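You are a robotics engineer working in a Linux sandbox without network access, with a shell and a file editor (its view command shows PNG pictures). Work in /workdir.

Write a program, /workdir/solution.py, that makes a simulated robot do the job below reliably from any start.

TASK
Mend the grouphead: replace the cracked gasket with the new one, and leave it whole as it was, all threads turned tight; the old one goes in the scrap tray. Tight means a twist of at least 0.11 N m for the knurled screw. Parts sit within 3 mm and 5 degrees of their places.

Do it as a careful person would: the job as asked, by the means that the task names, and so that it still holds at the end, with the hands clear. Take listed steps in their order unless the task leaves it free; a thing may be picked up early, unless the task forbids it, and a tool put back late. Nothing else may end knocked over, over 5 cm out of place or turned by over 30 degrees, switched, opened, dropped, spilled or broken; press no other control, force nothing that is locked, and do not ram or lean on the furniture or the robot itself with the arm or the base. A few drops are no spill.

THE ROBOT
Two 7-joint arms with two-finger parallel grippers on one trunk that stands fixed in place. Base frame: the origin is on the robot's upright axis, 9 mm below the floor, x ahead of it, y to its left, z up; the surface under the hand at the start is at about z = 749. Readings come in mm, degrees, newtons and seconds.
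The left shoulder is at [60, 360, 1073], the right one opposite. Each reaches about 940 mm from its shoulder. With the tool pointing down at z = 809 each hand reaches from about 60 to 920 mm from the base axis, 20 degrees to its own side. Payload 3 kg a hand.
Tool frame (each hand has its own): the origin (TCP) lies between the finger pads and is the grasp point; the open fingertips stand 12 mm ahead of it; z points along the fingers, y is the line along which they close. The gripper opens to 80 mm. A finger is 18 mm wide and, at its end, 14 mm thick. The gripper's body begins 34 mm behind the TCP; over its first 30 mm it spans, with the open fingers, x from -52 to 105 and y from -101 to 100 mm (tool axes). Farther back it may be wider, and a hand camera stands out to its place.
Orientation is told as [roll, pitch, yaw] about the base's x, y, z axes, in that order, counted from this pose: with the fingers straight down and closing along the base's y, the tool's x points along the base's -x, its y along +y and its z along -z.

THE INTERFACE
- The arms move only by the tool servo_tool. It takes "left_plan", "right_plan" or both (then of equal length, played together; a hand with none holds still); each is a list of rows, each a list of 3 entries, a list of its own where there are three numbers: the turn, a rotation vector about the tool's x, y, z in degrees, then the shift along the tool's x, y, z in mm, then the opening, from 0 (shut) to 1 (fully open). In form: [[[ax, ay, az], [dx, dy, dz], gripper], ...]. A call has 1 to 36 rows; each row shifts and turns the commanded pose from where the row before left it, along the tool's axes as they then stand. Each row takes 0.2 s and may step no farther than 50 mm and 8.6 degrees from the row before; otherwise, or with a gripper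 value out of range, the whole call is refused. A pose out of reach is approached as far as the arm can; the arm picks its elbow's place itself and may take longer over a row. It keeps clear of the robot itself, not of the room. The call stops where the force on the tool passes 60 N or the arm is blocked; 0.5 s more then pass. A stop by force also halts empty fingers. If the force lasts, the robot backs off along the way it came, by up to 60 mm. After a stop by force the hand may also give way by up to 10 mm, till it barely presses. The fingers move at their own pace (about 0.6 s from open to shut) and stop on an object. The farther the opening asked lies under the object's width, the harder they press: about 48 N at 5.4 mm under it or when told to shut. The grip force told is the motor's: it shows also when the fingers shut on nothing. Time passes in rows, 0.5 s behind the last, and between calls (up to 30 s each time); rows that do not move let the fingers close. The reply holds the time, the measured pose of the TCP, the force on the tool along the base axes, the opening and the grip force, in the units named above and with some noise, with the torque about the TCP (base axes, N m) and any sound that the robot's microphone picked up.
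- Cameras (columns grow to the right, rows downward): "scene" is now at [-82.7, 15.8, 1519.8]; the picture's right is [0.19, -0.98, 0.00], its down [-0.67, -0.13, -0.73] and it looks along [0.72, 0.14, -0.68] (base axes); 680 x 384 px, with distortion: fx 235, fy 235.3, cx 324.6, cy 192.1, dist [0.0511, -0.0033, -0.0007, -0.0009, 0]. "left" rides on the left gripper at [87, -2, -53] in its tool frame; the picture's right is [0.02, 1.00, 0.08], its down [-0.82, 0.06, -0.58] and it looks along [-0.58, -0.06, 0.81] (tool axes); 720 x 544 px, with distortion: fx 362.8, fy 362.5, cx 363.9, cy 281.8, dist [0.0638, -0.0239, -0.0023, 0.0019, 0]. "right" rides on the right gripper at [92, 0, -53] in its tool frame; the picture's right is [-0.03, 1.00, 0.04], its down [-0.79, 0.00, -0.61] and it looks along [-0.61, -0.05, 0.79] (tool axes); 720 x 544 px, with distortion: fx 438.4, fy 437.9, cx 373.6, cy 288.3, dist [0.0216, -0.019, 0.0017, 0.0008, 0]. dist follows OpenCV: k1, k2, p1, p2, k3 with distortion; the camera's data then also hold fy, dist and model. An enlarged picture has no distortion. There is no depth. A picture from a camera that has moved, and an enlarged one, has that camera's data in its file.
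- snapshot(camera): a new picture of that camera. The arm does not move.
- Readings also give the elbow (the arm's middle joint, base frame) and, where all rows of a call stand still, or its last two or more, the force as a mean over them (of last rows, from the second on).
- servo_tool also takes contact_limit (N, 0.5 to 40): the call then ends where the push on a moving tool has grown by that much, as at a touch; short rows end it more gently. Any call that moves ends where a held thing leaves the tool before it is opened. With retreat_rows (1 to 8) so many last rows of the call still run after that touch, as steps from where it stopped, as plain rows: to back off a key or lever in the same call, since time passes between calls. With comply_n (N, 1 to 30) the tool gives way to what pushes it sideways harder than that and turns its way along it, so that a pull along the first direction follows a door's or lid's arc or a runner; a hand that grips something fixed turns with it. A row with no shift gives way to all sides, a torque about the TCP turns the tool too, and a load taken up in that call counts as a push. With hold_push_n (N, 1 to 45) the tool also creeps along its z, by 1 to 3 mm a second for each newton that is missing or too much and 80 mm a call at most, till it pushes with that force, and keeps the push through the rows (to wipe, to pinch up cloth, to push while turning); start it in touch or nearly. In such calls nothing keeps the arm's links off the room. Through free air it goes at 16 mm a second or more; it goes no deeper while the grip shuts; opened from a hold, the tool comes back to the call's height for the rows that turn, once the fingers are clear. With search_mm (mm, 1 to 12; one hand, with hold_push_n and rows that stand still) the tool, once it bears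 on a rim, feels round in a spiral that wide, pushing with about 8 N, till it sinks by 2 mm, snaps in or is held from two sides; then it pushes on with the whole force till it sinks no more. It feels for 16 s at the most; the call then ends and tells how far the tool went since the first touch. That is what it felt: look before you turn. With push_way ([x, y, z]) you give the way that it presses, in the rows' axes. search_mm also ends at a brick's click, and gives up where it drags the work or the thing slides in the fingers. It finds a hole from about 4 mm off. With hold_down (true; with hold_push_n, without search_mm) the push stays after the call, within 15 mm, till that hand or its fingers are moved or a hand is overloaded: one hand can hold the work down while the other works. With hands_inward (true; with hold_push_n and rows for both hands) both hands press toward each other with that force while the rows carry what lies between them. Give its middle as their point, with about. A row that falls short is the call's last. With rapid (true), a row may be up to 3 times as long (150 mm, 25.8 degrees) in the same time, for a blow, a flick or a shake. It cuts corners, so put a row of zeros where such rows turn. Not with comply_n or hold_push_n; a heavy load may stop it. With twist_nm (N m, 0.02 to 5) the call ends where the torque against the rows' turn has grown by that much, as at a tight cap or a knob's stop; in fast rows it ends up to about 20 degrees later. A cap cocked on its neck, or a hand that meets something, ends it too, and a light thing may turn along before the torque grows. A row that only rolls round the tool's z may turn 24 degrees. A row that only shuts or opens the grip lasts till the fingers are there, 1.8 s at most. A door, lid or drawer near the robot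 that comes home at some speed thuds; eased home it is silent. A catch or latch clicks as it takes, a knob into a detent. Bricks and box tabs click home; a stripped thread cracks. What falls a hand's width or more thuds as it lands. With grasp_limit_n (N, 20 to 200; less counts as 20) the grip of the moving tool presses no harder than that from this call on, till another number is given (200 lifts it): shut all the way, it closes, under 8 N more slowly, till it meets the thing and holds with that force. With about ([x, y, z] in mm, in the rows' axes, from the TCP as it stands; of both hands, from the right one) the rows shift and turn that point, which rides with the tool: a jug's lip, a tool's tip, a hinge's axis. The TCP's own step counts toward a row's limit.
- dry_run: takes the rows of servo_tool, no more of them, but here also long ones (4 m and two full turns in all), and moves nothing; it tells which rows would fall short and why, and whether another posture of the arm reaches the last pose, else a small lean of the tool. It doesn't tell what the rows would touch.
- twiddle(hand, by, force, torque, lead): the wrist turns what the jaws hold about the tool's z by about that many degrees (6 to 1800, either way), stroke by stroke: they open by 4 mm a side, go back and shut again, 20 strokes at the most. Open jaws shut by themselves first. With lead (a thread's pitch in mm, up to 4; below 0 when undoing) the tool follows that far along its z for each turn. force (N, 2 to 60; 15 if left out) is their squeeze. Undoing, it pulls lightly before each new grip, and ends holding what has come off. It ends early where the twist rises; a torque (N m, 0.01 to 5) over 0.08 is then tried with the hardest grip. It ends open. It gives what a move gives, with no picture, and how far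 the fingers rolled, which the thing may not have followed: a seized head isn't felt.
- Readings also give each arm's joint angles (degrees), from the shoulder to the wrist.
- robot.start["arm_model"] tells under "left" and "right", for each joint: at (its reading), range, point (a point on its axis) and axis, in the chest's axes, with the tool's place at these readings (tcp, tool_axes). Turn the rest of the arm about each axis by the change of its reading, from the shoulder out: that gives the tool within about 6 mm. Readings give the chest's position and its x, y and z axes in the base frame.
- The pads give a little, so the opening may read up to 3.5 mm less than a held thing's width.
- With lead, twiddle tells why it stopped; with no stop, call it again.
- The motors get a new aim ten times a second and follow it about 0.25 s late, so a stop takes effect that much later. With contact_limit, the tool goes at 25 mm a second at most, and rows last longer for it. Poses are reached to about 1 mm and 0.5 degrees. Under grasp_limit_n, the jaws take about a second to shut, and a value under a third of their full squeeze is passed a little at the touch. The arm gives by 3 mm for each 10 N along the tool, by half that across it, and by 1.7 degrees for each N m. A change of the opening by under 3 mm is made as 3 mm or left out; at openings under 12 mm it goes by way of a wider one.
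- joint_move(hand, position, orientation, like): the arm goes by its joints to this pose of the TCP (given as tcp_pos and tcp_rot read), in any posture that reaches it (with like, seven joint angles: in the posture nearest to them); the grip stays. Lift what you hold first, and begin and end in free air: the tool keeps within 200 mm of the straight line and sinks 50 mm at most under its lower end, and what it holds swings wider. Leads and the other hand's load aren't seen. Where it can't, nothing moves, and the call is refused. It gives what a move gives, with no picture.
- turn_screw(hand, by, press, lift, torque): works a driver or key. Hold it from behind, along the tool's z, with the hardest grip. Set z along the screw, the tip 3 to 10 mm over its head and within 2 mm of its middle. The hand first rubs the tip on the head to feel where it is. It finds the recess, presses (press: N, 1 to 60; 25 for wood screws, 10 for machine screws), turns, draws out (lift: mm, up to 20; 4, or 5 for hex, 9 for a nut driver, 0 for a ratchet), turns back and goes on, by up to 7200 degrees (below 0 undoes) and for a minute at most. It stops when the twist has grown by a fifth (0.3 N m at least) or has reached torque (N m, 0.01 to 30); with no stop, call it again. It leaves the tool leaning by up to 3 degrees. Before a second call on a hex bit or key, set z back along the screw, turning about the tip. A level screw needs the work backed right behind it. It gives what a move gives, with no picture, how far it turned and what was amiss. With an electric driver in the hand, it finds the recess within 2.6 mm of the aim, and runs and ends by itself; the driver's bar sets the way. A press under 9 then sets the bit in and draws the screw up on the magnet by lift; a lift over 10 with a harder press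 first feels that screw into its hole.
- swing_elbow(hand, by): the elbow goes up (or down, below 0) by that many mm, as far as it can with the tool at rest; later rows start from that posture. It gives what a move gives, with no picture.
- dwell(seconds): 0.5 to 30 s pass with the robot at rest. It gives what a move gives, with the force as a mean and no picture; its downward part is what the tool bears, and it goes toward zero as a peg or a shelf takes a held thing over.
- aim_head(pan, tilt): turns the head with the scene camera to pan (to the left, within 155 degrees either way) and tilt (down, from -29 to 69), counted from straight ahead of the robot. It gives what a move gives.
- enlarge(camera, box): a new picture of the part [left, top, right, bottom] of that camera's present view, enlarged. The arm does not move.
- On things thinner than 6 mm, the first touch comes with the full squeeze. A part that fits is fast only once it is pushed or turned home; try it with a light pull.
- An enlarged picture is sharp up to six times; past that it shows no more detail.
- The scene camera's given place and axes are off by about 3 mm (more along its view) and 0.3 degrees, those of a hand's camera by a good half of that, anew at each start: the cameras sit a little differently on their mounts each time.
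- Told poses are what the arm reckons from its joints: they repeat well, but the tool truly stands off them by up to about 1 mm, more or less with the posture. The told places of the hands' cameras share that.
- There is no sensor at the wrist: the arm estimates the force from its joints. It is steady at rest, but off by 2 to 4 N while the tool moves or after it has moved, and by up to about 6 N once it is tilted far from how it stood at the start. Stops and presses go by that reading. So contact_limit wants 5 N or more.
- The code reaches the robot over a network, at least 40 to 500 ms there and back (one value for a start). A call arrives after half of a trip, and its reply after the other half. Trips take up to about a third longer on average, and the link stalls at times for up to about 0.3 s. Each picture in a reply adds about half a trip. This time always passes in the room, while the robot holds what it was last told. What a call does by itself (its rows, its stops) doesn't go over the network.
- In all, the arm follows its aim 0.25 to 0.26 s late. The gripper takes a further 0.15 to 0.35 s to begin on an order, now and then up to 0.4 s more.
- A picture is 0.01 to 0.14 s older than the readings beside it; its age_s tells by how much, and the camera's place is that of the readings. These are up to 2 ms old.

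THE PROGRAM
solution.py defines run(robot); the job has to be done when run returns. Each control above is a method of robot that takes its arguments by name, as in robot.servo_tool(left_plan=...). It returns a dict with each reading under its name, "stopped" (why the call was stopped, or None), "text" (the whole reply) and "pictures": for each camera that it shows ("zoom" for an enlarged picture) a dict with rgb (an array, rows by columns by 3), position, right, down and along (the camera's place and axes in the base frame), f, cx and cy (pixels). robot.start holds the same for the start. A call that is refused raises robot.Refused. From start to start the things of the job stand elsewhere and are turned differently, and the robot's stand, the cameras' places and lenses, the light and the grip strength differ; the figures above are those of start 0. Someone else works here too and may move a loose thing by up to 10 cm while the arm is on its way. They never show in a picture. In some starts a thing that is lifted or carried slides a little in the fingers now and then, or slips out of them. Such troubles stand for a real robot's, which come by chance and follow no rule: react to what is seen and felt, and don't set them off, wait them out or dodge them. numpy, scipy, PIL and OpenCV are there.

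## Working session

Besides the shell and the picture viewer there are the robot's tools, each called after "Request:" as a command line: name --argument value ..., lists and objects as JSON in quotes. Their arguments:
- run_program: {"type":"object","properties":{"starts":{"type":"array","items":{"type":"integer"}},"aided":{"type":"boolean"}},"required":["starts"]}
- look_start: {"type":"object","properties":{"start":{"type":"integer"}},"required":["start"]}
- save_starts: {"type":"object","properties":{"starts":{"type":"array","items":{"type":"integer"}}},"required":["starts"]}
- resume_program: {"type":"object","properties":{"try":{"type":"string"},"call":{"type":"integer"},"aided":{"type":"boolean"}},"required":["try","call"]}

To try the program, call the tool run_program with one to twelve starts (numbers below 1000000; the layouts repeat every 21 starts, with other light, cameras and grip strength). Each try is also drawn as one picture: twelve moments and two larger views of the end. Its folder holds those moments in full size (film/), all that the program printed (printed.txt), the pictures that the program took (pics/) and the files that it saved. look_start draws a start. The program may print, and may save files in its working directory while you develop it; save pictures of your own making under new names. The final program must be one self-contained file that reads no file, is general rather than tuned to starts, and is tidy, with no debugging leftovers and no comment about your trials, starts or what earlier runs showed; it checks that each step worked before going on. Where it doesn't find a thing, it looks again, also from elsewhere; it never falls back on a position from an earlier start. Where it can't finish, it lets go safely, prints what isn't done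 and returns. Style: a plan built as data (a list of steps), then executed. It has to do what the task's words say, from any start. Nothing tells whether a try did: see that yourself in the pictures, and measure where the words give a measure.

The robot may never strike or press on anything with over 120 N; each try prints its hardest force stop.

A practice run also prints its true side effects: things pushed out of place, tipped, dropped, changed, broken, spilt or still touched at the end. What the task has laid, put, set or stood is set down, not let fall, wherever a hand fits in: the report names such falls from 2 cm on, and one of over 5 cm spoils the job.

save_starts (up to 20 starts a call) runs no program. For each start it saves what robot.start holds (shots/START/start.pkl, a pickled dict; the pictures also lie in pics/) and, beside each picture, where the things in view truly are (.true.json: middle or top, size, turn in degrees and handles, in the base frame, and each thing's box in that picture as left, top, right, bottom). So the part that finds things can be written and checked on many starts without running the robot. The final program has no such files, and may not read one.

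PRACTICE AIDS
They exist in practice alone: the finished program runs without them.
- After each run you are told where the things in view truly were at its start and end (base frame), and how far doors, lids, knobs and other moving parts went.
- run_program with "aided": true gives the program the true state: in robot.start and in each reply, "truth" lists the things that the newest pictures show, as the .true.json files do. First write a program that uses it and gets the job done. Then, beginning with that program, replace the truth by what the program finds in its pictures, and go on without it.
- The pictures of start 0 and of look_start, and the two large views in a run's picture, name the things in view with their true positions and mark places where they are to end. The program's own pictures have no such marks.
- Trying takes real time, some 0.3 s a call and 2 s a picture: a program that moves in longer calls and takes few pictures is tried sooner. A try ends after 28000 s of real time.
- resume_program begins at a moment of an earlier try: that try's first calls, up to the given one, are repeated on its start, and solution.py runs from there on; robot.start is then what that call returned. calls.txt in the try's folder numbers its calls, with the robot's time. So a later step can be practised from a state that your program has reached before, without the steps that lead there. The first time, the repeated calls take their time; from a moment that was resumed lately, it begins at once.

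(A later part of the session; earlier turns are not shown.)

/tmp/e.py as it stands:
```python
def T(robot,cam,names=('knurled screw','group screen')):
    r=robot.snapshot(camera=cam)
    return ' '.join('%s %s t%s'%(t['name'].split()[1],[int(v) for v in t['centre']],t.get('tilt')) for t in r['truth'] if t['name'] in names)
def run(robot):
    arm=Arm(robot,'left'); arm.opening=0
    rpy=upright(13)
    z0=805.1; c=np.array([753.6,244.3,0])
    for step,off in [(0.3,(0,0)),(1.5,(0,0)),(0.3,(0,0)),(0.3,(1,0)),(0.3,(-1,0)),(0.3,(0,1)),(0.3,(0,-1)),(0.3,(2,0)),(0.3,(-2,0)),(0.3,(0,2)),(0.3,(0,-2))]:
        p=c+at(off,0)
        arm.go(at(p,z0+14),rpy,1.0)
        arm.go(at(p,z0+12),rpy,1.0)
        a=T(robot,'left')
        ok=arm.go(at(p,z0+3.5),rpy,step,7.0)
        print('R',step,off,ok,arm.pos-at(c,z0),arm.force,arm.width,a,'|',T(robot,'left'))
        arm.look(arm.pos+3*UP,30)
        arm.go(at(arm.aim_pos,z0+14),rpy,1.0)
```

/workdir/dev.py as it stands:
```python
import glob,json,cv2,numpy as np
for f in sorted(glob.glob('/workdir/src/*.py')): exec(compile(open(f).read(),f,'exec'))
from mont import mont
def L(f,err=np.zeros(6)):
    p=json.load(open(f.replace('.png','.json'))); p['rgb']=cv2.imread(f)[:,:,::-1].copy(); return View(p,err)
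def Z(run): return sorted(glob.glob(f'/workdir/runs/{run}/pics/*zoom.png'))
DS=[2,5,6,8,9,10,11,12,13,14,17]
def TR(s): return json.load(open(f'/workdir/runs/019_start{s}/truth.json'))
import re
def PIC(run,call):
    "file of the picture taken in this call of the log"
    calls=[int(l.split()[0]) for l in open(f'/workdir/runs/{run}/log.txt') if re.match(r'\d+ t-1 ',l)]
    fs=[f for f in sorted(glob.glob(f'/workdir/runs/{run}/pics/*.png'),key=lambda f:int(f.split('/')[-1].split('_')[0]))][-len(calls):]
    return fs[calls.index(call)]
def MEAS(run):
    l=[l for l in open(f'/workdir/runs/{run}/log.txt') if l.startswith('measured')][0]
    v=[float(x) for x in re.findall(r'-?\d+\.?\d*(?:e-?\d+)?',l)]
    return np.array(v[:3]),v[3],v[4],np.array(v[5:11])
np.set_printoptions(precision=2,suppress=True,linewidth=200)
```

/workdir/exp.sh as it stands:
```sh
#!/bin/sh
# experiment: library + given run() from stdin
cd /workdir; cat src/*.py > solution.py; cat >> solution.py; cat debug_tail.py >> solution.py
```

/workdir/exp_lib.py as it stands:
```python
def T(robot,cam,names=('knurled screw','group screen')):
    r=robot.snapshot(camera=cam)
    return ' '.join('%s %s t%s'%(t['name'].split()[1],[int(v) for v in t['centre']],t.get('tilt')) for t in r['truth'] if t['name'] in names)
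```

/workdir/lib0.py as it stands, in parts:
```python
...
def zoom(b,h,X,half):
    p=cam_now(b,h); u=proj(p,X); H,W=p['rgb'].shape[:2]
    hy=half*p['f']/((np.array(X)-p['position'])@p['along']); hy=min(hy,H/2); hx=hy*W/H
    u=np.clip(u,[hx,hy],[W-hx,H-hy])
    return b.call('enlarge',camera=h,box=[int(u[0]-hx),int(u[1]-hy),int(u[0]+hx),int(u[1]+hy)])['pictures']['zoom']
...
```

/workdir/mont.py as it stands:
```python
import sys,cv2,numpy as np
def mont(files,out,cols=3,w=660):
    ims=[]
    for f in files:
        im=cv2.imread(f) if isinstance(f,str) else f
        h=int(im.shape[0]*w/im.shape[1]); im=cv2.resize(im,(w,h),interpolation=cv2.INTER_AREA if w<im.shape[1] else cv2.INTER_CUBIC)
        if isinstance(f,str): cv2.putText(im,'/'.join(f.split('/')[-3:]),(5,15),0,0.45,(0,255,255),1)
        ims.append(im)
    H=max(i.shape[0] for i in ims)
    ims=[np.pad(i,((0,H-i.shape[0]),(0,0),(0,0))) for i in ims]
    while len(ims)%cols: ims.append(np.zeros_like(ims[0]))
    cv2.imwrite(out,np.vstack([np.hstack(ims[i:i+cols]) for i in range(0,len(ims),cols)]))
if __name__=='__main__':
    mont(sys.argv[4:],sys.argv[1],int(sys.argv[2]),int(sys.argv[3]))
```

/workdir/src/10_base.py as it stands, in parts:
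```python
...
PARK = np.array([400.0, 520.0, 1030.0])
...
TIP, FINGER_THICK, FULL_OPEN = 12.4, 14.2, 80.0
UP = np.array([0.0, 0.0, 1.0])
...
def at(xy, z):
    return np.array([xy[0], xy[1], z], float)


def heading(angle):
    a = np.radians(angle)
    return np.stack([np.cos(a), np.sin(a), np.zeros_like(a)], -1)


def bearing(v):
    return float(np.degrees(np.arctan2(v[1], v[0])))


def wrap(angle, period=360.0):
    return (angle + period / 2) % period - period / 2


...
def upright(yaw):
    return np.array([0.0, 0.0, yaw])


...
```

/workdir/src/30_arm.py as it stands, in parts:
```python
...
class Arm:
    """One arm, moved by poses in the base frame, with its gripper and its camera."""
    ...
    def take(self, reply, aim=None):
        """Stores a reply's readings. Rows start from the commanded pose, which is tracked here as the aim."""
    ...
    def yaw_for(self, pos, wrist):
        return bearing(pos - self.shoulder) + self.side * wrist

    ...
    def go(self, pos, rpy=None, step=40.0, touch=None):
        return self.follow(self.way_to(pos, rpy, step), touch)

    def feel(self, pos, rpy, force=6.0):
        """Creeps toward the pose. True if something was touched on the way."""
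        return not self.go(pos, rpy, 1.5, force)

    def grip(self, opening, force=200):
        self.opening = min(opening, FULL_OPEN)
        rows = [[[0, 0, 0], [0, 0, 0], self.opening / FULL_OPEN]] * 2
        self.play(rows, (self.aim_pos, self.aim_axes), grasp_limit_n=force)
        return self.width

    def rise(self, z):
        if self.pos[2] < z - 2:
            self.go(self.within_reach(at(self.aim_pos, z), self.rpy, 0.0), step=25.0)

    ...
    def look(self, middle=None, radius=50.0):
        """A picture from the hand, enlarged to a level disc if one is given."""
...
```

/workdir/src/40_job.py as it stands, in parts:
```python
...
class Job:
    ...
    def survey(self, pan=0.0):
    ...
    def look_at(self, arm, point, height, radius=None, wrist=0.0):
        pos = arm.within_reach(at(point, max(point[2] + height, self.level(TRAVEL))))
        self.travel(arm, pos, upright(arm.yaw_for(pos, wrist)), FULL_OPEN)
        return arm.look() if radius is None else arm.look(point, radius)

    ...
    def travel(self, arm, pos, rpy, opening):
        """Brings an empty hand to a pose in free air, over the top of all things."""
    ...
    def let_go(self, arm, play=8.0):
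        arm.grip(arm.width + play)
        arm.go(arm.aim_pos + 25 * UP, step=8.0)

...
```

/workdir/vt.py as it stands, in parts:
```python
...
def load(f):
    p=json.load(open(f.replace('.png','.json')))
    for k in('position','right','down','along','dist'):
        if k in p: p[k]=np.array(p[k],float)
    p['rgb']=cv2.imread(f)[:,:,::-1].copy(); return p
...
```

View /workdir/m.png

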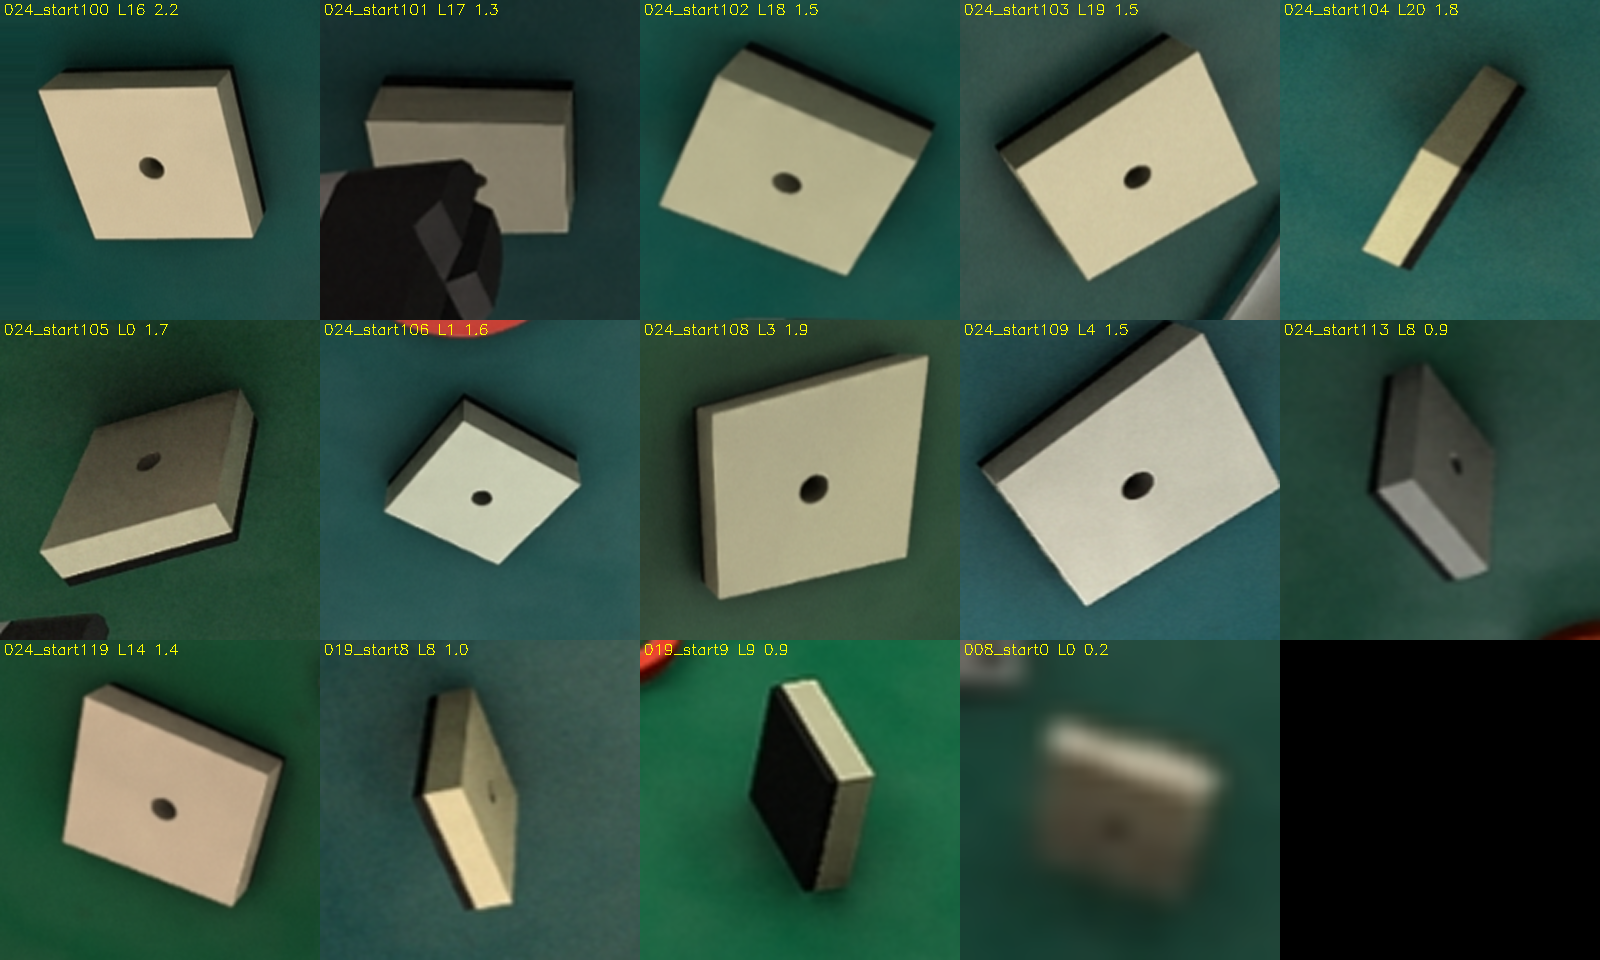

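```bash
cd /workdir && cat exp_lib.py - > /tmp/e.py <<'E'
def run(robot):
    arm=Arm(robot,'left'); s=1.017; bz=730.34
    rpy=upright(13)
    p=np.array([580.0,344.6,bz+15.2*s+TIP+2])
    arm.grip(30); arm.go(p,rpy,3.0,6); print('R w',arm.grip(0,25))
    arm.go(p+20*UP,rpy,3.0); print('R',arm.force,arm.width,T(robot,'left'))
    for i in range(6):
        q=at([580.0+5*i,270-10*i],bz+10*s+TIP+2)
        arm.go(at(q,arm.aim_pos[2]),rpy,10); arm.go(q+5*UP,rpy,4)
        t=arm.feel(q-4*UP,rpy,5); d=arm.pos-q; a=T(robot,'left',('knurled screw',)); q=arm.pos.copy()
        arm.grip(30); arm.go(arm.aim_pos+20*UP,rpy,5); robot.dwell(seconds=5)
        print('R',t,d,a,'|',T(robot,'left',('knurled screw',)))
        arm.look(at(q,bz+10),30)
        arm.go(q,rpy,3,6); print('R w',arm.grip(0,25)); arm.go(arm.aim_pos+10*UP,rpy,5)
E
./exp.sh < /tmp/e.py
```

```text
(no output)
```

Request:
resume_program --try "024_start103" --call 192 --aided true

```text
start 103: the program ran to its end; ended at 613 s after 79 calls; force stops 0; side effects: bg screw is still touched; picture: runs/029_start103/film.png
truly, at the start (base frame, mm): new gasket middle [747.0, -53.0, 735.0], turned -166.0 degrees; group screen middle [753.0, 244.0, 796.0], turned -77.0 degrees; knurled screw middle [753.0, 244.0, 804.0], turned -77.0 degrees; cracked gasket middle [753.0, 244.0, 784.0], turned -77.0 degrees; scrap tray top [674.0, 483.0, 734.0], turned -84.0 degrees; screw holder middle [714.0, 82.0, 738.0], turned -30.0 degrees; scrap tray middle [674.0, 483.0, 744.0], turned -84.0 degrees
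truly, at the end (base frame, mm): group screen middle [580.0, 344.0, 738.0], turned -78.0 degrees; knurled screw middle [606.0, 220.0, 750.0], turned -133.0 degrees; returned grouphead middle [779.0, 250.0, 770.0], turned -77.0 degrees; screw holder middle [714.0, 82.0, 738.0], turned -30.0 degrees; scrap tray middle [675.0, 483.0, 744.0], turned -84.0 degrees; leaflet middle [1016.0, 369.0, 863.0], turned -78.0 degrees
```

```bash
cd /workdir && grep '^R' runs/029_start103/log.txt | cut -c1-230;  python3 mont.py m.png 3 400 $(ls runs/029_start103/pics/*zoom.png | tail -6)
```

```text
R w 17.3
R [-1.2  1.1 -2.5] 17.3 screen [580, 344, 738] t0 screw [581, 344, 765] t0
R True [-0.1  -0.1  -0.71] screw [580, 270, 740] t0 | screw [580, 270, 740] t0
R w 17.3
R True [ 0.3   0.2  -1.61] screw [586, 260, 740] t0 | screw [586, 260, 740] t0
R w 17.3
R True [ 0.4   0.4  -2.11] screw [592, 250, 740] t0 | screw [592, 250, 740] t0
R w 17.3
R True [ 0.2  -0.7  -2.11] screw [596, 239, 740] t1 | screw [596, 239, 740] t0
R w 17.3
R False [ 0.5   0.2  -2.31] screw [602, 230, 740] t0 | screw [602, 230, 740] t0
R w 17.3
R False [ 0.5   0.1  -2.81] screw [606, 220, 740] t0 | screw [606, 220, 740] t0
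R w 17.3
```

View /workdir/m.png

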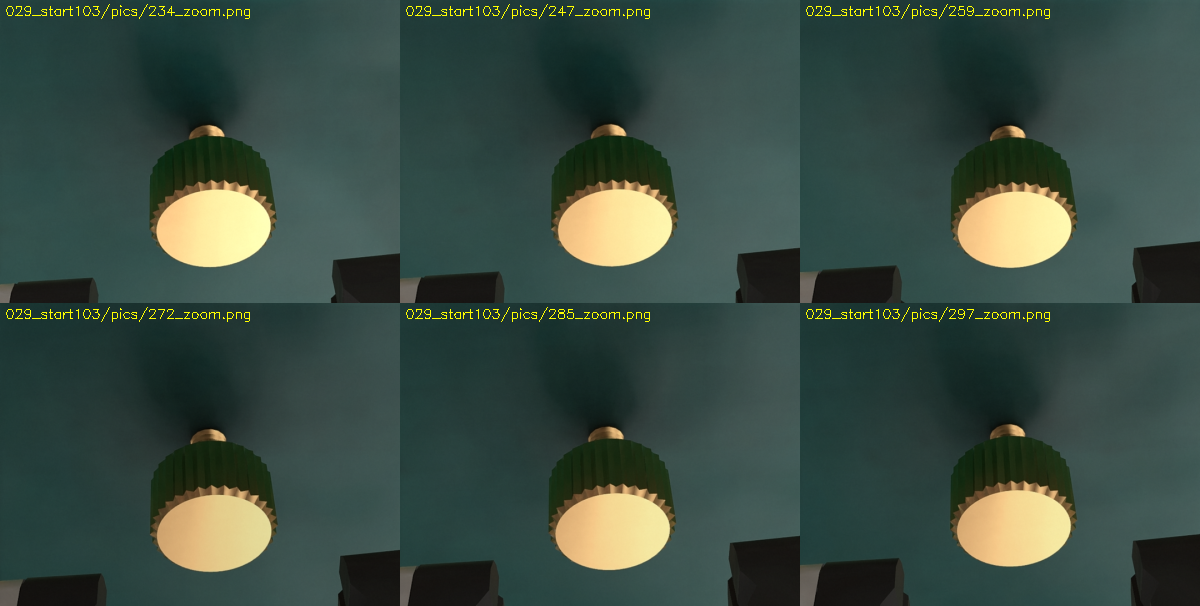

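```bash
cd /workdir
grep -n "out of reach" runs/024_start10[245]/log.txt | cut -c1-330 | head -6; cat exp_lib.py - > /tmp/e.py <<'E'
def run(robot):
    import pickle
    r=robot.dwell(seconds=0.5)
    print('R',r['left_joint angles'],r['left_elbow'],r['left_tcp_pos'],r['left_tcp_rot'])
    print('R',r['right_joint angles'],r['right_elbow'],r['right_tcp_pos'])
E
./exp.sh < /tmp/e.py; python3 - <<'E'
import pickle
s=pickle.load(open('/workdir/shots/0/start.pkl','rb'))
for k,v in s['arm_model'].items(): print(k,str(v)[:1500])
E
```

```text
runs/024_start102/log.txt:231:212 t523 refit_screen>carry  l [733.8, 40.3, 834.7] [-0.1, 0.2, -6.7] w58.6 F[-0.6, 0.3, -0.2] M0.11  left hand out of reach, approached as far as the arm can: row 10 (row 10: joint 1 at its end (1 is at the shoulder); short by 13.0 mm and 0.0 degrees)
runs/024_start102/log.txt:237:216 t536 refit_screen>lower_into_place>go  l [754.2, 53.1, 827.8] [-1.2, -1.6, -3.3] w58.6 F[0.6, 0.4, 0.8] M0.12  left hand out of reach, approached as far as the arm can: row 2 (row 2: joint 1 at its end (1 is at the shoulder); short by 3.0 mm and 2.0 degrees)
runs/024_start102/log.txt:245:222 t557 refit_screen>lower_into_place>go  l [756.3, 52.5, 827.3] [-2.0, -2.3, -2.9] w58.6 F[-1.8, -0.3, 0.1] M0.14  left hand out of reach, approached as far as the arm can: row 1 (row 1: joint 1 at its end (1 is at the shoulder); short by 3.0 mm and 2.0 degrees)
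runs/024_start102/log.txt:246:223 t558 refit_screen>lower_into_place>go  l [755.5, 52.0, 827.6] [-1.7, -2.3, -3.4] w58.6 F[-0.8, 0.0, 3.4] M0.08  left hand out of reach, approached as far as the arm can: row 2 (row 2: joint 1, 2 at its end (1 is at the shoulder); short by 4.0 mm and 0.0 degrees)
runs/024_start102/log.txt:249:225 t561 refit_screen>lower_into_place>go  l [755.7, 52.0, 827.5] [-1.8, -2.2, -3.3] w58.6 F[2.5, 0.0, 3.4] M0.21  left hand out of reach, approached as far as the arm can: row 1 (row 1: joint 1 at its end (1 is at the shoulder); short by 3.0 mm and 2.0 degrees)
runs/024_start102/log.txt:253:228 t572 refit_screen>lower_into_place>go  l [757.4, 54.9, 827.8] [-1.2, -2.3, -3.0] w58.6 F[-0.1, -1.3, -0.6] M0.12  left hand out of reach, approached as far as the arm can: row 2 (row 2: joint 1 at its end (1 is at the shoulder); short by 3.0 mm and 2.0 degrees)
left {'at': [4.69, -13.68, 5.18, 140.3, 1.53, 53.21, 8.95], 'range': [[-164.0, 164.0], [-99.0, 99.0], [-164.0, 164.0], [6.0, 174.0], [-164.0, 164.0], [-33.0, 179.0], [-209.0, 119.0]], 'point': [[60.0, 360.0, 0.0], [60.0, 360.0, 0.0], [-14.5, 366.1, 307.0], [64.4, 352.2, 326.5], [417.2, 295.3, 163.4], [417.2, 295.3, 163.4], [504.4, 281.8, 56.6]], 'axis': [[0.0, 0.0, -1.0], [0.0817, 0.9967, 0.0], [0.2358, -0.0193, -0.9716], [0.1688, 0.9854, 0.0213], [-0.7927, 0.1228, 0.5971], [0.1531, 0.9882, -0.0001], [-0.0022, 0.0004, 1.0]], 'slides': [False, False, False, False, False, False, False], 'tcp': [504.6, 281.7, -43.4], 'tool_axes': [[-1.0, -0.0025, -0.0022], [-0.0025, 1.0, -0.0004], [0.0022, -0.0004, -1.0]]}
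right {'at': [15.16, -6.95, 5.72, 123.02, 0.81, 63.93, 20.47], 'range': [[-164.0, 164.0], [-99.0, 99.0], [-164.0, 164.0], [6.0, 174.0], [-164.0, 164.0], [-33.0, 179.0], [-209.0, 119.0]], 'point': [[60.0, -360.0, 0.0], [60.0, -360.0, 0.0], [23.1, -370.0, 313.7], [99.6, -340.7, 323.6], [456.2, -206.2, 228.7], [456.2, -206.2, 228.7], [538.5, -175.4, 121.7]], 'axis': [[0.0, 0.0, 1.0], [-0.2616, 0.9652, 0.0], [-0.1168, -0.0317, 0.9927], [-0.3558, 0.9345, -0.0121], [0.8411, 0.3146, -0.44], [-0.3501, 0.9367, 0.0006], [-0.0007, 0.0003, -1.0]], 'slides': [False, False, False, False, False, False, False], 'tcp': [538.5, -175.3, 21.7], 'tool_axes': [[-1.0, -0.0004, 0.0007], [-0.0004, 1.0, 0.0003], [-0.0007, 0.0003, -1.0]]}
```

Request:
resume_program --try "024_start102" --call 212

```text
start 102: the program ran to its end; ended at 524 s after 1 calls; force stops 0; side effects: bg screen is still touched; picture: runs/030_start102/film.png
truly, at the start (base frame, mm): new gasket middle [774.0, -209.0, 745.0], turned 3.0 degrees; group screen middle [766.0, 5.0, 810.0], turned -97.0 degrees; knurled screw middle [766.0, 5.0, 818.0], turned -97.0 degrees; cracked gasket middle [766.0, 5.0, 797.0], turned -97.0 degrees; scrap tray top [759.0, 258.0, 745.0], turned -113.0 degrees; screw holder middle [608.0, -163.0, 749.0], turned -154.0 degrees; scrap tray middle [759.0, 258.0, 755.0], turned -113.0 degrees; returned grouphead middle [794.0, 2.0, 783.0], turned -97.0 degrees
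truly, at the end (base frame, mm): new gasket middle [766.0, 6.0, 797.0], turned -94.0 degrees; group screen middle [733.0, 40.0, 826.0], turned -103.0 degrees; knurled screw middle [733.0, 40.0, 835.0], turned 153.0 degrees; cracked gasket middle [760.0, 255.0, 749.0], turned -68.0 degrees; scrap tray top [759.0, 258.0, 745.0], turned -113.0 degrees; returned grouphead middle [793.0, 2.0, 783.0], turned -97.0 degrees; scrap tray middle [759.0, 258.0, 755.0], turned -113.0 degrees; screw holder middle [608.0, -163.0, 749.0], turned -154.0 degrees; leaflet middle [1038.0, -91.0, 873.0], turned -102.0 degrees
```

```bash
cd /workdir && grep '^R' runs/030_start102/log.txt | cut -c1-230; head -c 600 runs/024_start102/calls.txt; ls runs/024_start102 runs/024_start102/pics | head -12; cat runs/024_start102/pics/100_*.json 2>/dev/null | head -c 600
```

```text
R [163.7, -92.6, -90.9, 69.4, -91.9, 88.2, 46.5] [385.7, 369.1, 1057.1] [733.9, 40.4, 834.8] [-0.1, 0.2, -6.7]
R [13.3, -34.4, -37.9, 152.1, -23.7, 58.6, -6.4] [-50.0, -438.1, 1371.0] [399.4, -520.5, 1028.0]
1 1.1 s dwell
2 1.1 s snapshot
3 2.3 s dwell
4 2.3 s snapshot
5 5.3 s servo_tool
6 8.2 s servo_tool
7 9.3 s aim_head
8 9.3 s snapshot
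9 9.4 s enlarge
10 14.6 s servo_tool
11 14.7 s enlarge
12 16.5 s servo_tool
13 16.6 s enlarge
14 19.6 s servo_tool
15 19.6 s enlarge
16 22.9 s servo_tool
17 22.9 s enlarge
18 23.8 s servo_tool
19 25.1 s servo_tool
20 26.1 s servo_tool
21 29.2 s servo_tool
22 29.9 s servo_tool
23 31.7 s servo_tool
24 31.8 s enlarge
25 32.8 s servo_tool
26 35.6 s servo_tool
27 36.8 s servo_tool
28 36.8 s enlarge
29 37.8 s servo_tool
30 43.6 s servo_tool
31 44.8 s servo_tool
32 44.runs/024_start102:
calls.txt
film
film.png
log.txt
pics
printed.txt
solution.py

runs/024_start102/pics:
000_left.json
000_left.png
```

```bash
cd /workdir && cat exp_lib.py - > /tmp/e.py <<'E'
def run(robot):
    arm=Arm(robot,'left')
    def P(n):
        r=robot.dwell(seconds=0.5); print('R',n,r['time'],r['left_joint angles'],r['left_elbow'],r['left_tcp_pos'],r['left_tcp_rot'],arm.stopped)
    def J(pos,wrist):
        pos=np.array(pos,float); b=bearing(pos-arm.shoulder)
        arm.take(robot.joint_move(hand='left',position=pos.tolist(),orientation=[0,0,float(wrap(arm.yaw_for(pos,wrist)))],like=[-arm.side*b,30,0,90,0,60,wrist])); P('J')
    def G(pos,wrist):
        pos=np.array(pos,float); arm.go(pos,upright(arm.yaw_for(pos,wrist))); P('G%d'%wrist)
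    P('start')
    J(PARK,0); J([760,20,930],0)
    for w in (0,-80,-165,-90,90,0): G([760,20,880],w)
    G([600,200,880],30); G([600,200,800],30); G([600,200,900],0); G([760,20,880],30)
    G(PARK,0); G([760,20,880],30); G(PARK,0); G([600,280,900],0); G([760,20,880],30)
    G(PARK,0); J(PARK,0); J([600,280,930],0);G([600,280,800],0); G([760,20,880],30)
E
./exp.sh < /tmp/e.py
```

```text
(no output)
```

Request:
resume_program --try "024_start102" --call 6

```text
start 102: the program ran to its end; ended at 97 s after 47 calls; force stops 0; side effects: none; picture: runs/031_start102/film.png
truly, at the start (base frame, mm): new gasket middle [774.0, -209.0, 745.0], turned 3.0 degrees; group screen middle [766.0, 5.0, 810.0], turned -97.0 degrees; knurled screw middle [766.0, 5.0, 818.0], turned -97.0 degrees; cracked gasket middle [766.0, 5.0, 797.0], turned -97.0 degrees; scrap tray top [759.0, 258.0, 745.0], turned -113.0 degrees; screw holder middle [608.0, -163.0, 749.0], turned -154.0 degrees; scrap tray middle [759.0, 258.0, 755.0], turned -113.0 degrees; returned grouphead middle [794.0, 2.0, 783.0], turned -97.0 degrees
truly, at the end (base frame, mm): new gasket middle [774.0, -209.0, 745.0], turned 3.0 degrees; group screen middle [766.0, 5.0, 810.0], turned -97.0 degrees; knurled screw middle [766.0, 5.0, 818.0], turned -97.0 degrees; cracked gasket middle [766.0, 5.0, 797.0], turned -97.0 degrees; returned grouphead middle [794.0, 2.0, 783.0], turned -97.0 degrees; screw holder middle [608.0, -163.0, 749.0], turned -154.0 degrees; scrap tray middle [759.0, 258.0, 755.0], turned -113.0 degrees; leaflet middle [1038.0, -91.0, 873.0], turned -102.0 degrees
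```

```bash
cd /workdir && grep '^R' runs/031_start102/log.txt | cut -c1-230
```

```text
R start 10.4 [-9.7, -28.5, -15.2, 152.7, -8.8, 55.3, -18.1] [-23.0, 367.8, 1389.2] [400.3, 519.9, 1029.6] [0.0, 0.1, 0.0] 
R J 14.1 [-41.3, -28.7, 15.9, 152.8, 9.3, 55.3, -7.3] [12.9, 289.0, 1387.9] [400.0, 519.8, 1029.7] [-0.1, 0.0, 25.3] 
R J 18.7 [26.1, 53.1, -0.3, 57.6, 0.1, 69.3, 0.1] [332.1, 227.1, 1197.1] [759.9, 19.7, 930.3] [0.1, 0.1, -25.8] 
R G0 20.8 [25.8, 56.1, 0.0, 59.9, 0.3, 64.1, -0.2] [338.0, 226.1, 1181.2] [759.8, 20.7, 880.2] [-0.3, 0.0, -25.8] 
R G-80 24.8 [18.3, 57.0, 13.0, 59.5, -11.8, 64.6, -75.3] [347.1, 244.7, 1178.0] [760.0, 20.0, 879.6] [0.0, -0.2, -105.9] 
R G-165 29.0 [11.1, 58.9, 25.8, 59.6, -24.1, 66.0, -155.7] [356.0, 265.0, 1173.2] [759.9, 20.6, 880.0] [0.1, 0.2, 168.9] 
R G-90 32.9 [17.4, 57.0, 14.6, 59.7, -13.5, 64.6, -84.6] [347.9, 248.0, 1178.1] [760.4, 20.4, 879.8] [0.2, 0.0, -115.9] 
R G90 39.7 [33.5, 57.0, -13.1, 59.5, 12.1, 64.7, 85.0] [328.1, 205.0, 1178.1] [760.3, 20.8, 879.8] [0.0, 0.0, 63.9] 
R G0 43.9 [26.2, 56.1, -0.5, 59.8, 0.3, 64.1, -0.1] [336.9, 225.0, 1181.0] [759.7, 20.4, 880.1] [0.1, 0.0, -25.9] 
R G30 47.0 [25.9, 19.0, -9.3, 124.6, 4.8, 36.6, 26.7] [227.8, 293.0, 1344.8] [600.1, 200.0, 880.0] [0.1, -0.2, 13.5] 
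R G30 49.1 [24.3, 29.2, -7.3, 123.6, 7.4, 27.5, 24.8] [270.0, 277.1, 1309.1] [600.5, 200.8, 799.6] [0.1, -0.2, 13.5] 
R G0 51.8 [19.6, 16.5, -3.2, 124.4, 1.4, 39.1, -1.0] [221.2, 307.9, 1353.1] [600.1, 200.8, 899.5] [0.0, 0.0, -16.5] 
R G30 55.0 [29.0, 56.5, -5.2, 59.4, 5.0, 64.3, 27.9] [334.0, 217.0, 1178.9] [760.1, 19.4, 879.8] [-0.1, 0.1, 4.0] 
R G0 59.9 [2.5, -30.6, -27.2, 152.4, -16.4, 56.6, 13.2] [-36.0, 402.0, 1381.9] [400.4, 520.2, 1029.1] [0.2, 0.1, 25.3] 
R G30 65.5 [28.9, 56.5, -5.2, 59.3, 4.8, 64.5, 27.9] [334.1, 217.0, 1178.9] [760.3, 20.8, 880.3] [0.0, 0.1, 4.0] 
R G0 70.3 [3.1, -30.9, -27.9, 152.3, -16.6, 56.7, 13.1] [-38.0, 404.1, 1381.8] [400.3, 520.8, 1030.2] [-0.1, -0.1, 25.1] 
R G0 73.8 [23.9, 14.6, -15.5, 128.0, 6.5, 37.9, -4.5] [211.9, 317.2, 1359.0] [600.3, 280.5, 900.0] [-0.1, -0.1, -8.3] 
R G30 77.1 [32.3, 56.8, -11.2, 59.4, 10.6, 64.7, 25.6] [329.0, 208.0, 1178.0] [760.3, 20.7, 880.1] [-0.2, 0.1, 4.0] 
R G0 82.7 [9.4, -32.7, -33.7, 152.1, -20.9, 57.9, 16.9] [-44.0, 423.9, 1376.1] [400.2, 519.8, 1029.4] [0.2, 0.1, 25.3] 
R J 86.0 [-41.4, -28.8, 16.1, 152.9, 9.5, 55.0, -7.6] [12.9, 288.0, 1387.9] [400.3, 519.6, 1029.6] [-0.1, -0.2, 25.1] 
R J 90.1 [12.6, 10.7, -4.2, 127.5, 0.9, 41.7, -0.7] [197.9, 335.2, 1368.1] [599.3, 280.5, 929.9] [0.2, -0.1, -8.5] 
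R G0 92.7 [11.2, 27.0, -2.6, 127.2, 3.4, 25.9, -2.6] [273.0, 320.9, 1317.1] [599.9, 280.3, 800.5] [-0.3, 0.1, -8.5] 
R G30 96.7 [27.3, 56.4, -2.7, 59.2, 2.6, 64.4, 28.9] [336.0, 222.0, 1179.1] [761.4, 20.9, 881.3] [-0.1, 0.0, 4.2] 
```

```bash
cd /workdir
for s in 100 101 102 104 105 106 108 109 119; do grep -B3 "^screen R" runs/024_start$s/log.txt | head -4 | cut -c1-150 | sed -n '3,4p' | tr '\n' ' '; echo $s;  done
cat exp_lib.py - > /tmp/e.py <<'E'
def run(robot):
    import json
    job=Job(robot)
    arm=min(job.arms,key=lambda a:a.pos[2]); job.worker=arm
    def tr():
        return {t['name']:t for t in robot.snapshot(camera=arm.name)['truth'] if 'centre' in t}
    t=tr(); c=np.array(t['group screen']['centre']); s=t['group screen']['size'][0]/60.3; bz=t['group screen']['foot_top_z'][0]
    job.bench_z=bz; job.size=s
    rpy=upright(0); data=[]
    def pics(q,tag):
        for h,rad,wr in ((150,None,0),(70,40,0),(70,40,-90),(70,40,90)):
            job.look_at(arm,at(q,bz+10),h,rad,wr)
        data.append(tr().get('knurled screw')); job.survey()
    p=at(c,bz+15.2*s+TIP+2)
    job.travel(arm,p+15*UP,rpy,30); arm.go(p,rpy,3.0,6); arm.grip(0,25); arm.go(p+20*UP,rpy,3.0)
    q=at(c+[-10,-arm.side*80,0],bz+10*s+TIP+2)
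    arm.go(at(q,arm.aim_pos[2]),rpy,10); arm.look(arm.pos-10*UP,25); arm.go(q+5*UP,rpy,4); arm.feel(q-4*UP,rpy,5); job.let_go(arm,12)
    pics(q,'stand')
    d=heading(np.random.default_rng(int(bz*s*100)).uniform(0,360))
    job.travel(arm,q-25*d+5*UP,rpy,0); arm.go(q+5*UP,rpy,2); robot.dwell(seconds=3); arm.rise(bz+130)
    q=np.array(tr()['knurled screw']['centre']); pics(q,'lie')
    json.dump(dict(s=s,bz=bz,data=data),open('d.json','w')); print('R',data)
E
./exp.sh < /tmp/e.py
```

```text
195 t-1 refit_screen>see_screen>look_at>look>enlarged enlarge  screen Round(middle=array([ 615.82, -183.56,  751.12]), normal=array([0., 0., 1.])) [ 616.  -184.   751.1] 100
191 t-1 refit_screen>see_screen>look_at>look>enlarged enlarge  screen Round(middle=array([600.82, 151.69, 764.92]), normal=array([0., 0., 1.])) [600.   152.   765.38] 101
184 t-1 refit_screen>see_screen>look_at>look>enlarged enlarge  screen Round(middle=array([627.02, 151.6 , 757.02]), normal=array([0., 0., 1.])) [628.   152.   755.89] 102
191 t-1 refit_screen>see_screen>look_at>look>enlarged enlarge  screen Round(middle=array([624.17, 204.41, 746.1 ]), normal=array([-0., -0.,  1.])) [624.   204.   747.32] 104
191 t-1 refit_screen>see_screen>look_at>look>enlarged enlarge  screen Round(middle=array([613.1 , 180.39, 764.48]), normal=array([ 0., -0.,  1.])) [612.   180.   763.89] 105
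188 t-1 refit_screen>see_screen>look_at>look>enlarged enlarge  screen Round(middle=array([648.88, 279.99, 751.  ]), normal=array([ 0., -0.,  1.])) [648.   280.   750.04] 106
195 t-1 refit_screen>see_screen>look_at>look>enlarged enlarge  screen Round(middle=array([592.88, 217.18, 764.58]), normal=array([ 0., -0.,  1.])) [592.   216.   764.17] 108
198 t-1 refit_screen>see_screen>look_at>look>enlarged enlarge  screen Round(middle=array([615.08, -39.2 , 765.18]), normal=array([ 0., -0.,  1.])) [616.   -40.   765.17] 109
185 t-1 refit_screen>see_screen>look_at>look>enlarged enlarge  screen Round(middle=array([587.96, 143.47, 746.35]), normal=array([ 0., -0.,  1.])) [588.   144.   746.06] 119
```

Request:
resume_program --try "024_start100" --call 195 --aided true

```text
start 100: the program ran to its end; ended at 561 s after 56 calls; force stops 0; side effects: none; picture: runs/032_start100/film.png
truly, at the start (base frame, mm): new gasket middle [792.0, -271.0, 740.0], turned -62.0 degrees; group screen middle [768.0, -116.0, 804.0], turned -92.0 degrees; knurled screw middle [768.0, -116.0, 813.0], turned -92.0 degrees; cracked gasket middle [768.0, -116.0, 791.0], turned -92.0 degrees; scrap tray top [753.0, 122.0, 739.0], turned -103.0 degrees; scrap tray middle [753.0, 122.0, 749.0], turned -103.0 degrees; screw holder middle [676.0, -282.0, 744.0], turned -69.0 degrees; returned grouphead middle [796.0, -117.0, 777.0], turned -92.0 degrees
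truly, at the end (base frame, mm): new gasket middle [768.0, -116.0, 791.0], turned -105.0 degrees; group screen middle [616.0, -184.0, 743.0], turned -92.0 degrees; knurled screw middle [590.0, -108.0, 744.0], turned 95.0 degrees; cracked gasket middle [756.0, 119.0, 744.0], turned -42.0 degrees; scrap tray top [753.0, 122.0, 739.0], turned -103.0 degrees
```

Request:
resume_program --try "024_start101" --call 191 --aided true

```text
start 101: the program ran to its end; ended at 582 s after 55 calls; force stops 0; side effects: none; picture: runs/033_start101/film.png
truly, at the start (base frame, mm): new gasket middle [799.0, -156.0, 754.0], turned 179.0 degrees; group screen middle [750.0, 8.0, 816.0], turned -86.0 degrees; knurled screw middle [750.0, 8.0, 824.0], turned -86.0 degrees; cracked gasket middle [750.0, 8.0, 803.0], turned -86.0 degrees; scrap tray top [718.0, 245.0, 753.0], turned -70.0 degrees; scrap tray middle [718.0, 245.0, 763.0], turned -70.0 degrees; screw holder middle [674.0, -185.0, 758.0], turned -135.0 degrees; returned grouphead middle [777.0, 9.0, 790.0], turned -86.0 degrees
truly, at the end (base frame, mm): new gasket middle [750.0, 8.0, 803.0], turned 145.0 degrees; group screen middle [601.0, 152.0, 757.0], turned -86.0 degrees; knurled screw middle [584.0, 88.0, 759.0], turned -164.0 degrees; cracked gasket middle [717.0, 242.0, 758.0], turned -115.0 degrees; scrap tray top [718.0, 245.0, 753.0], turned -70.0 degrees
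```

Request:
resume_program --try "024_start105" --call 191 --aided true

```text
start 105: the program ran to its end; ended at 609 s after 55 calls; force stops 0; side effects: none; picture: runs/034_start105/film.png
truly, at the start (base frame, mm): new gasket middle [834.0, -147.0, 753.0], turned 120.0 degrees; group screen middle [780.0, 75.0, 815.0], turned -81.0 degrees; knurled screw middle [780.0, 75.0, 823.0], turned -81.0 degrees; cracked gasket middle [780.0, 75.0, 802.0], turned -81.0 degrees; scrap tray top [725.0, 311.0, 753.0], turned -86.0 degrees; screw holder middle [655.0, -56.0, 774.0], turned -105.0 degrees; scrap tray middle [725.0, 311.0, 763.0], turned -86.0 degrees; returned grouphead middle [807.0, 79.0, 789.0], turned -81.0 degrees
truly, at the end (base frame, mm): new gasket middle [780.0, 75.0, 802.0], turned 66.0 degrees; group screen middle [613.0, 180.0, 756.0], turned -81.0 degrees; knurled screw middle [592.0, 105.0, 756.0], turned 61.0 degrees; cracked gasket middle [728.0, 308.0, 757.0], turned -41.0 degrees; scrap tray top [725.0, 311.0, 753.0], turned -86.0 degrees
```

Request:
resume_program --try "024_start106" --call 188 --aided true

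```text
start 106: the program ran to its end; ended at 591 s after 55 calls; force stops 0; side effects: none; picture: runs/035_start106/film.png
truly, at the start (base frame, mm): new gasket middle [782.0, -208.0, 741.0], turned 16.0 degrees; group screen middle [810.0, 168.0, 797.0], turned -83.0 degrees; knurled screw middle [810.0, 168.0, 804.0], turned -83.0 degrees; cracked gasket middle [810.0, 168.0, 786.0], turned -83.0 degrees; scrap tray top [744.0, 414.0, 741.0], turned -94.0 degrees; scrap tray middle [744.0, 414.0, 751.0], turned -94.0 degrees; screw holder middle [735.0, -51.0, 744.0], turned -68.0 degrees; returned grouphead middle [834.0, 171.0, 773.0], turned -83.0 degrees
truly, at the end (base frame, mm): new gasket middle [810.0, 169.0, 786.0], turned 88.0 degrees; group screen middle [648.0, 280.0, 744.0], turned -83.0 degrees; knurled screw middle [624.0, 192.0, 745.0], turned 111.0 degrees; cracked gasket middle [746.0, 412.0, 745.0], turned -50.0 degrees; scrap tray top [744.0, 414.0, 741.0], turned -94.0 degrees
```

Request:
resume_program --try "024_start109" --call 198 --aided true

```text
start 109: the program ran to its end; ended at 602 s after 56 calls; force stops 0; side effects: none; picture: runs/036_start109/film.png
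truly, at the start (base frame, mm): new gasket middle [647.0, -290.0, 753.0], turned -68.0 degrees; group screen middle [775.0, -10.0, 816.0], turned -96.0 degrees; knurled screw middle [775.0, -10.0, 825.0], turned -96.0 degrees; cracked gasket middle [775.0, -10.0, 804.0], turned -96.0 degrees; scrap tray top [763.0, 245.0, 752.0], turned -77.0 degrees; scrap tray middle [763.0, 245.0, 762.0], turned -77.0 degrees; screw holder middle [625.0, -165.0, 757.0], turned -40.0 degrees; returned grouphead middle [802.0, -13.0, 790.0], turned -96.0 degrees
truly, at the end (base frame, mm): new gasket middle [775.0, -10.0, 804.0], turned -83.0 degrees; group screen middle [614.0, -41.0, 756.0], turned -96.0 degrees; knurled screw middle [539.0, -38.0, 757.0], turned -90.0 degrees; cracked gasket middle [762.0, 246.0, 757.0], turned 39.0 degrees; scrap tray top [763.0, 245.0, 752.0], turned -77.0 degrees
```

```bash
cd /workdir; grep -h '^R' runs/03[2-6]_start*/log.txt | cut -c1-330; python3 - <<'E'
from dev import *
import subprocess
fs=[]
for run in sorted(glob.glob('runs/03[2-6]_start*')):
    z=sorted(glob.glob(run+'/pics/*zoom.png'))[-9:]
    fs+=[z[i] for i in (0,1,2,5,6,7)]
subprocess.run(['python3','mont.py','m.png','6','300']+fs)
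E
```

```text
R [{'name': 'knurled screw', 'centre': [607.0, -104.0, 745.0], 'size': [19.0, 19.0, 20.0], 'yaw': 56.0, 'tilt': 0, 'foot_top_z': [735.0, 755.0]}, {'name': 'knurled screw', 'centre': [590.0, -108.0, 744.0], 'size': [19.0, 19.0, 20.0], 'yaw': 95.0, 'tilt': 90, 'foot_top_z': [731.0, 758.0]}]
R [{'name': 'knurled screw', 'centre': [591.0, 72.0, 759.0], 'size': [19.0, 19.0, 20.0], 'yaw': 157.0, 'tilt': 0, 'foot_top_z': [750.0, 769.0]}, {'name': 'knurled screw', 'centre': [584.0, 88.0, 759.0], 'size': [19.0, 19.0, 20.0], 'yaw': -164.0, 'tilt': 90, 'foot_top_z': [745.0, 772.0]}]
R [{'name': 'knurled screw', 'centre': [603.0, 100.0, 758.0], 'size': [19.0, 19.0, 20.0], 'yaw': 60.0, 'tilt': 0, 'foot_top_z': [749.0, 768.0]}, {'name': 'knurled screw', 'centre': [592.0, 105.0, 756.0], 'size': [19.0, 19.0, 20.0], 'yaw': 61.0, 'tilt': 53, 'foot_top_z': [741.0, 771.0]}]
R [{'name': 'knurled screw', 'centre': [638.0, 200.0, 746.0], 'size': [17.0, 17.0, 18.0], 'yaw': -169.0, 'tilt': 0, 'foot_top_z': [737.0, 755.0]}, {'name': 'knurled screw', 'centre': [624.0, 192.0, 745.0], 'size': [17.0, 17.0, 18.0], 'yaw': 111.0, 'tilt': 90, 'foot_top_z': [735.0, 755.0]}]
R [{'name': 'knurled screw', 'centre': [604.0, 40.0, 758.0], 'size': [19.0, 19.0, 20.0], 'yaw': 51.0, 'tilt': 0, 'foot_top_z': [748.0, 768.0]}, {'name': 'knurled screw', 'centre': [539.0, -38.0, 757.0], 'size': [19.0, 19.0, 20.0], 'yaw': -90.0, 'tilt': 90, 'foot_top_z': [746.0, 769.0]}]
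```

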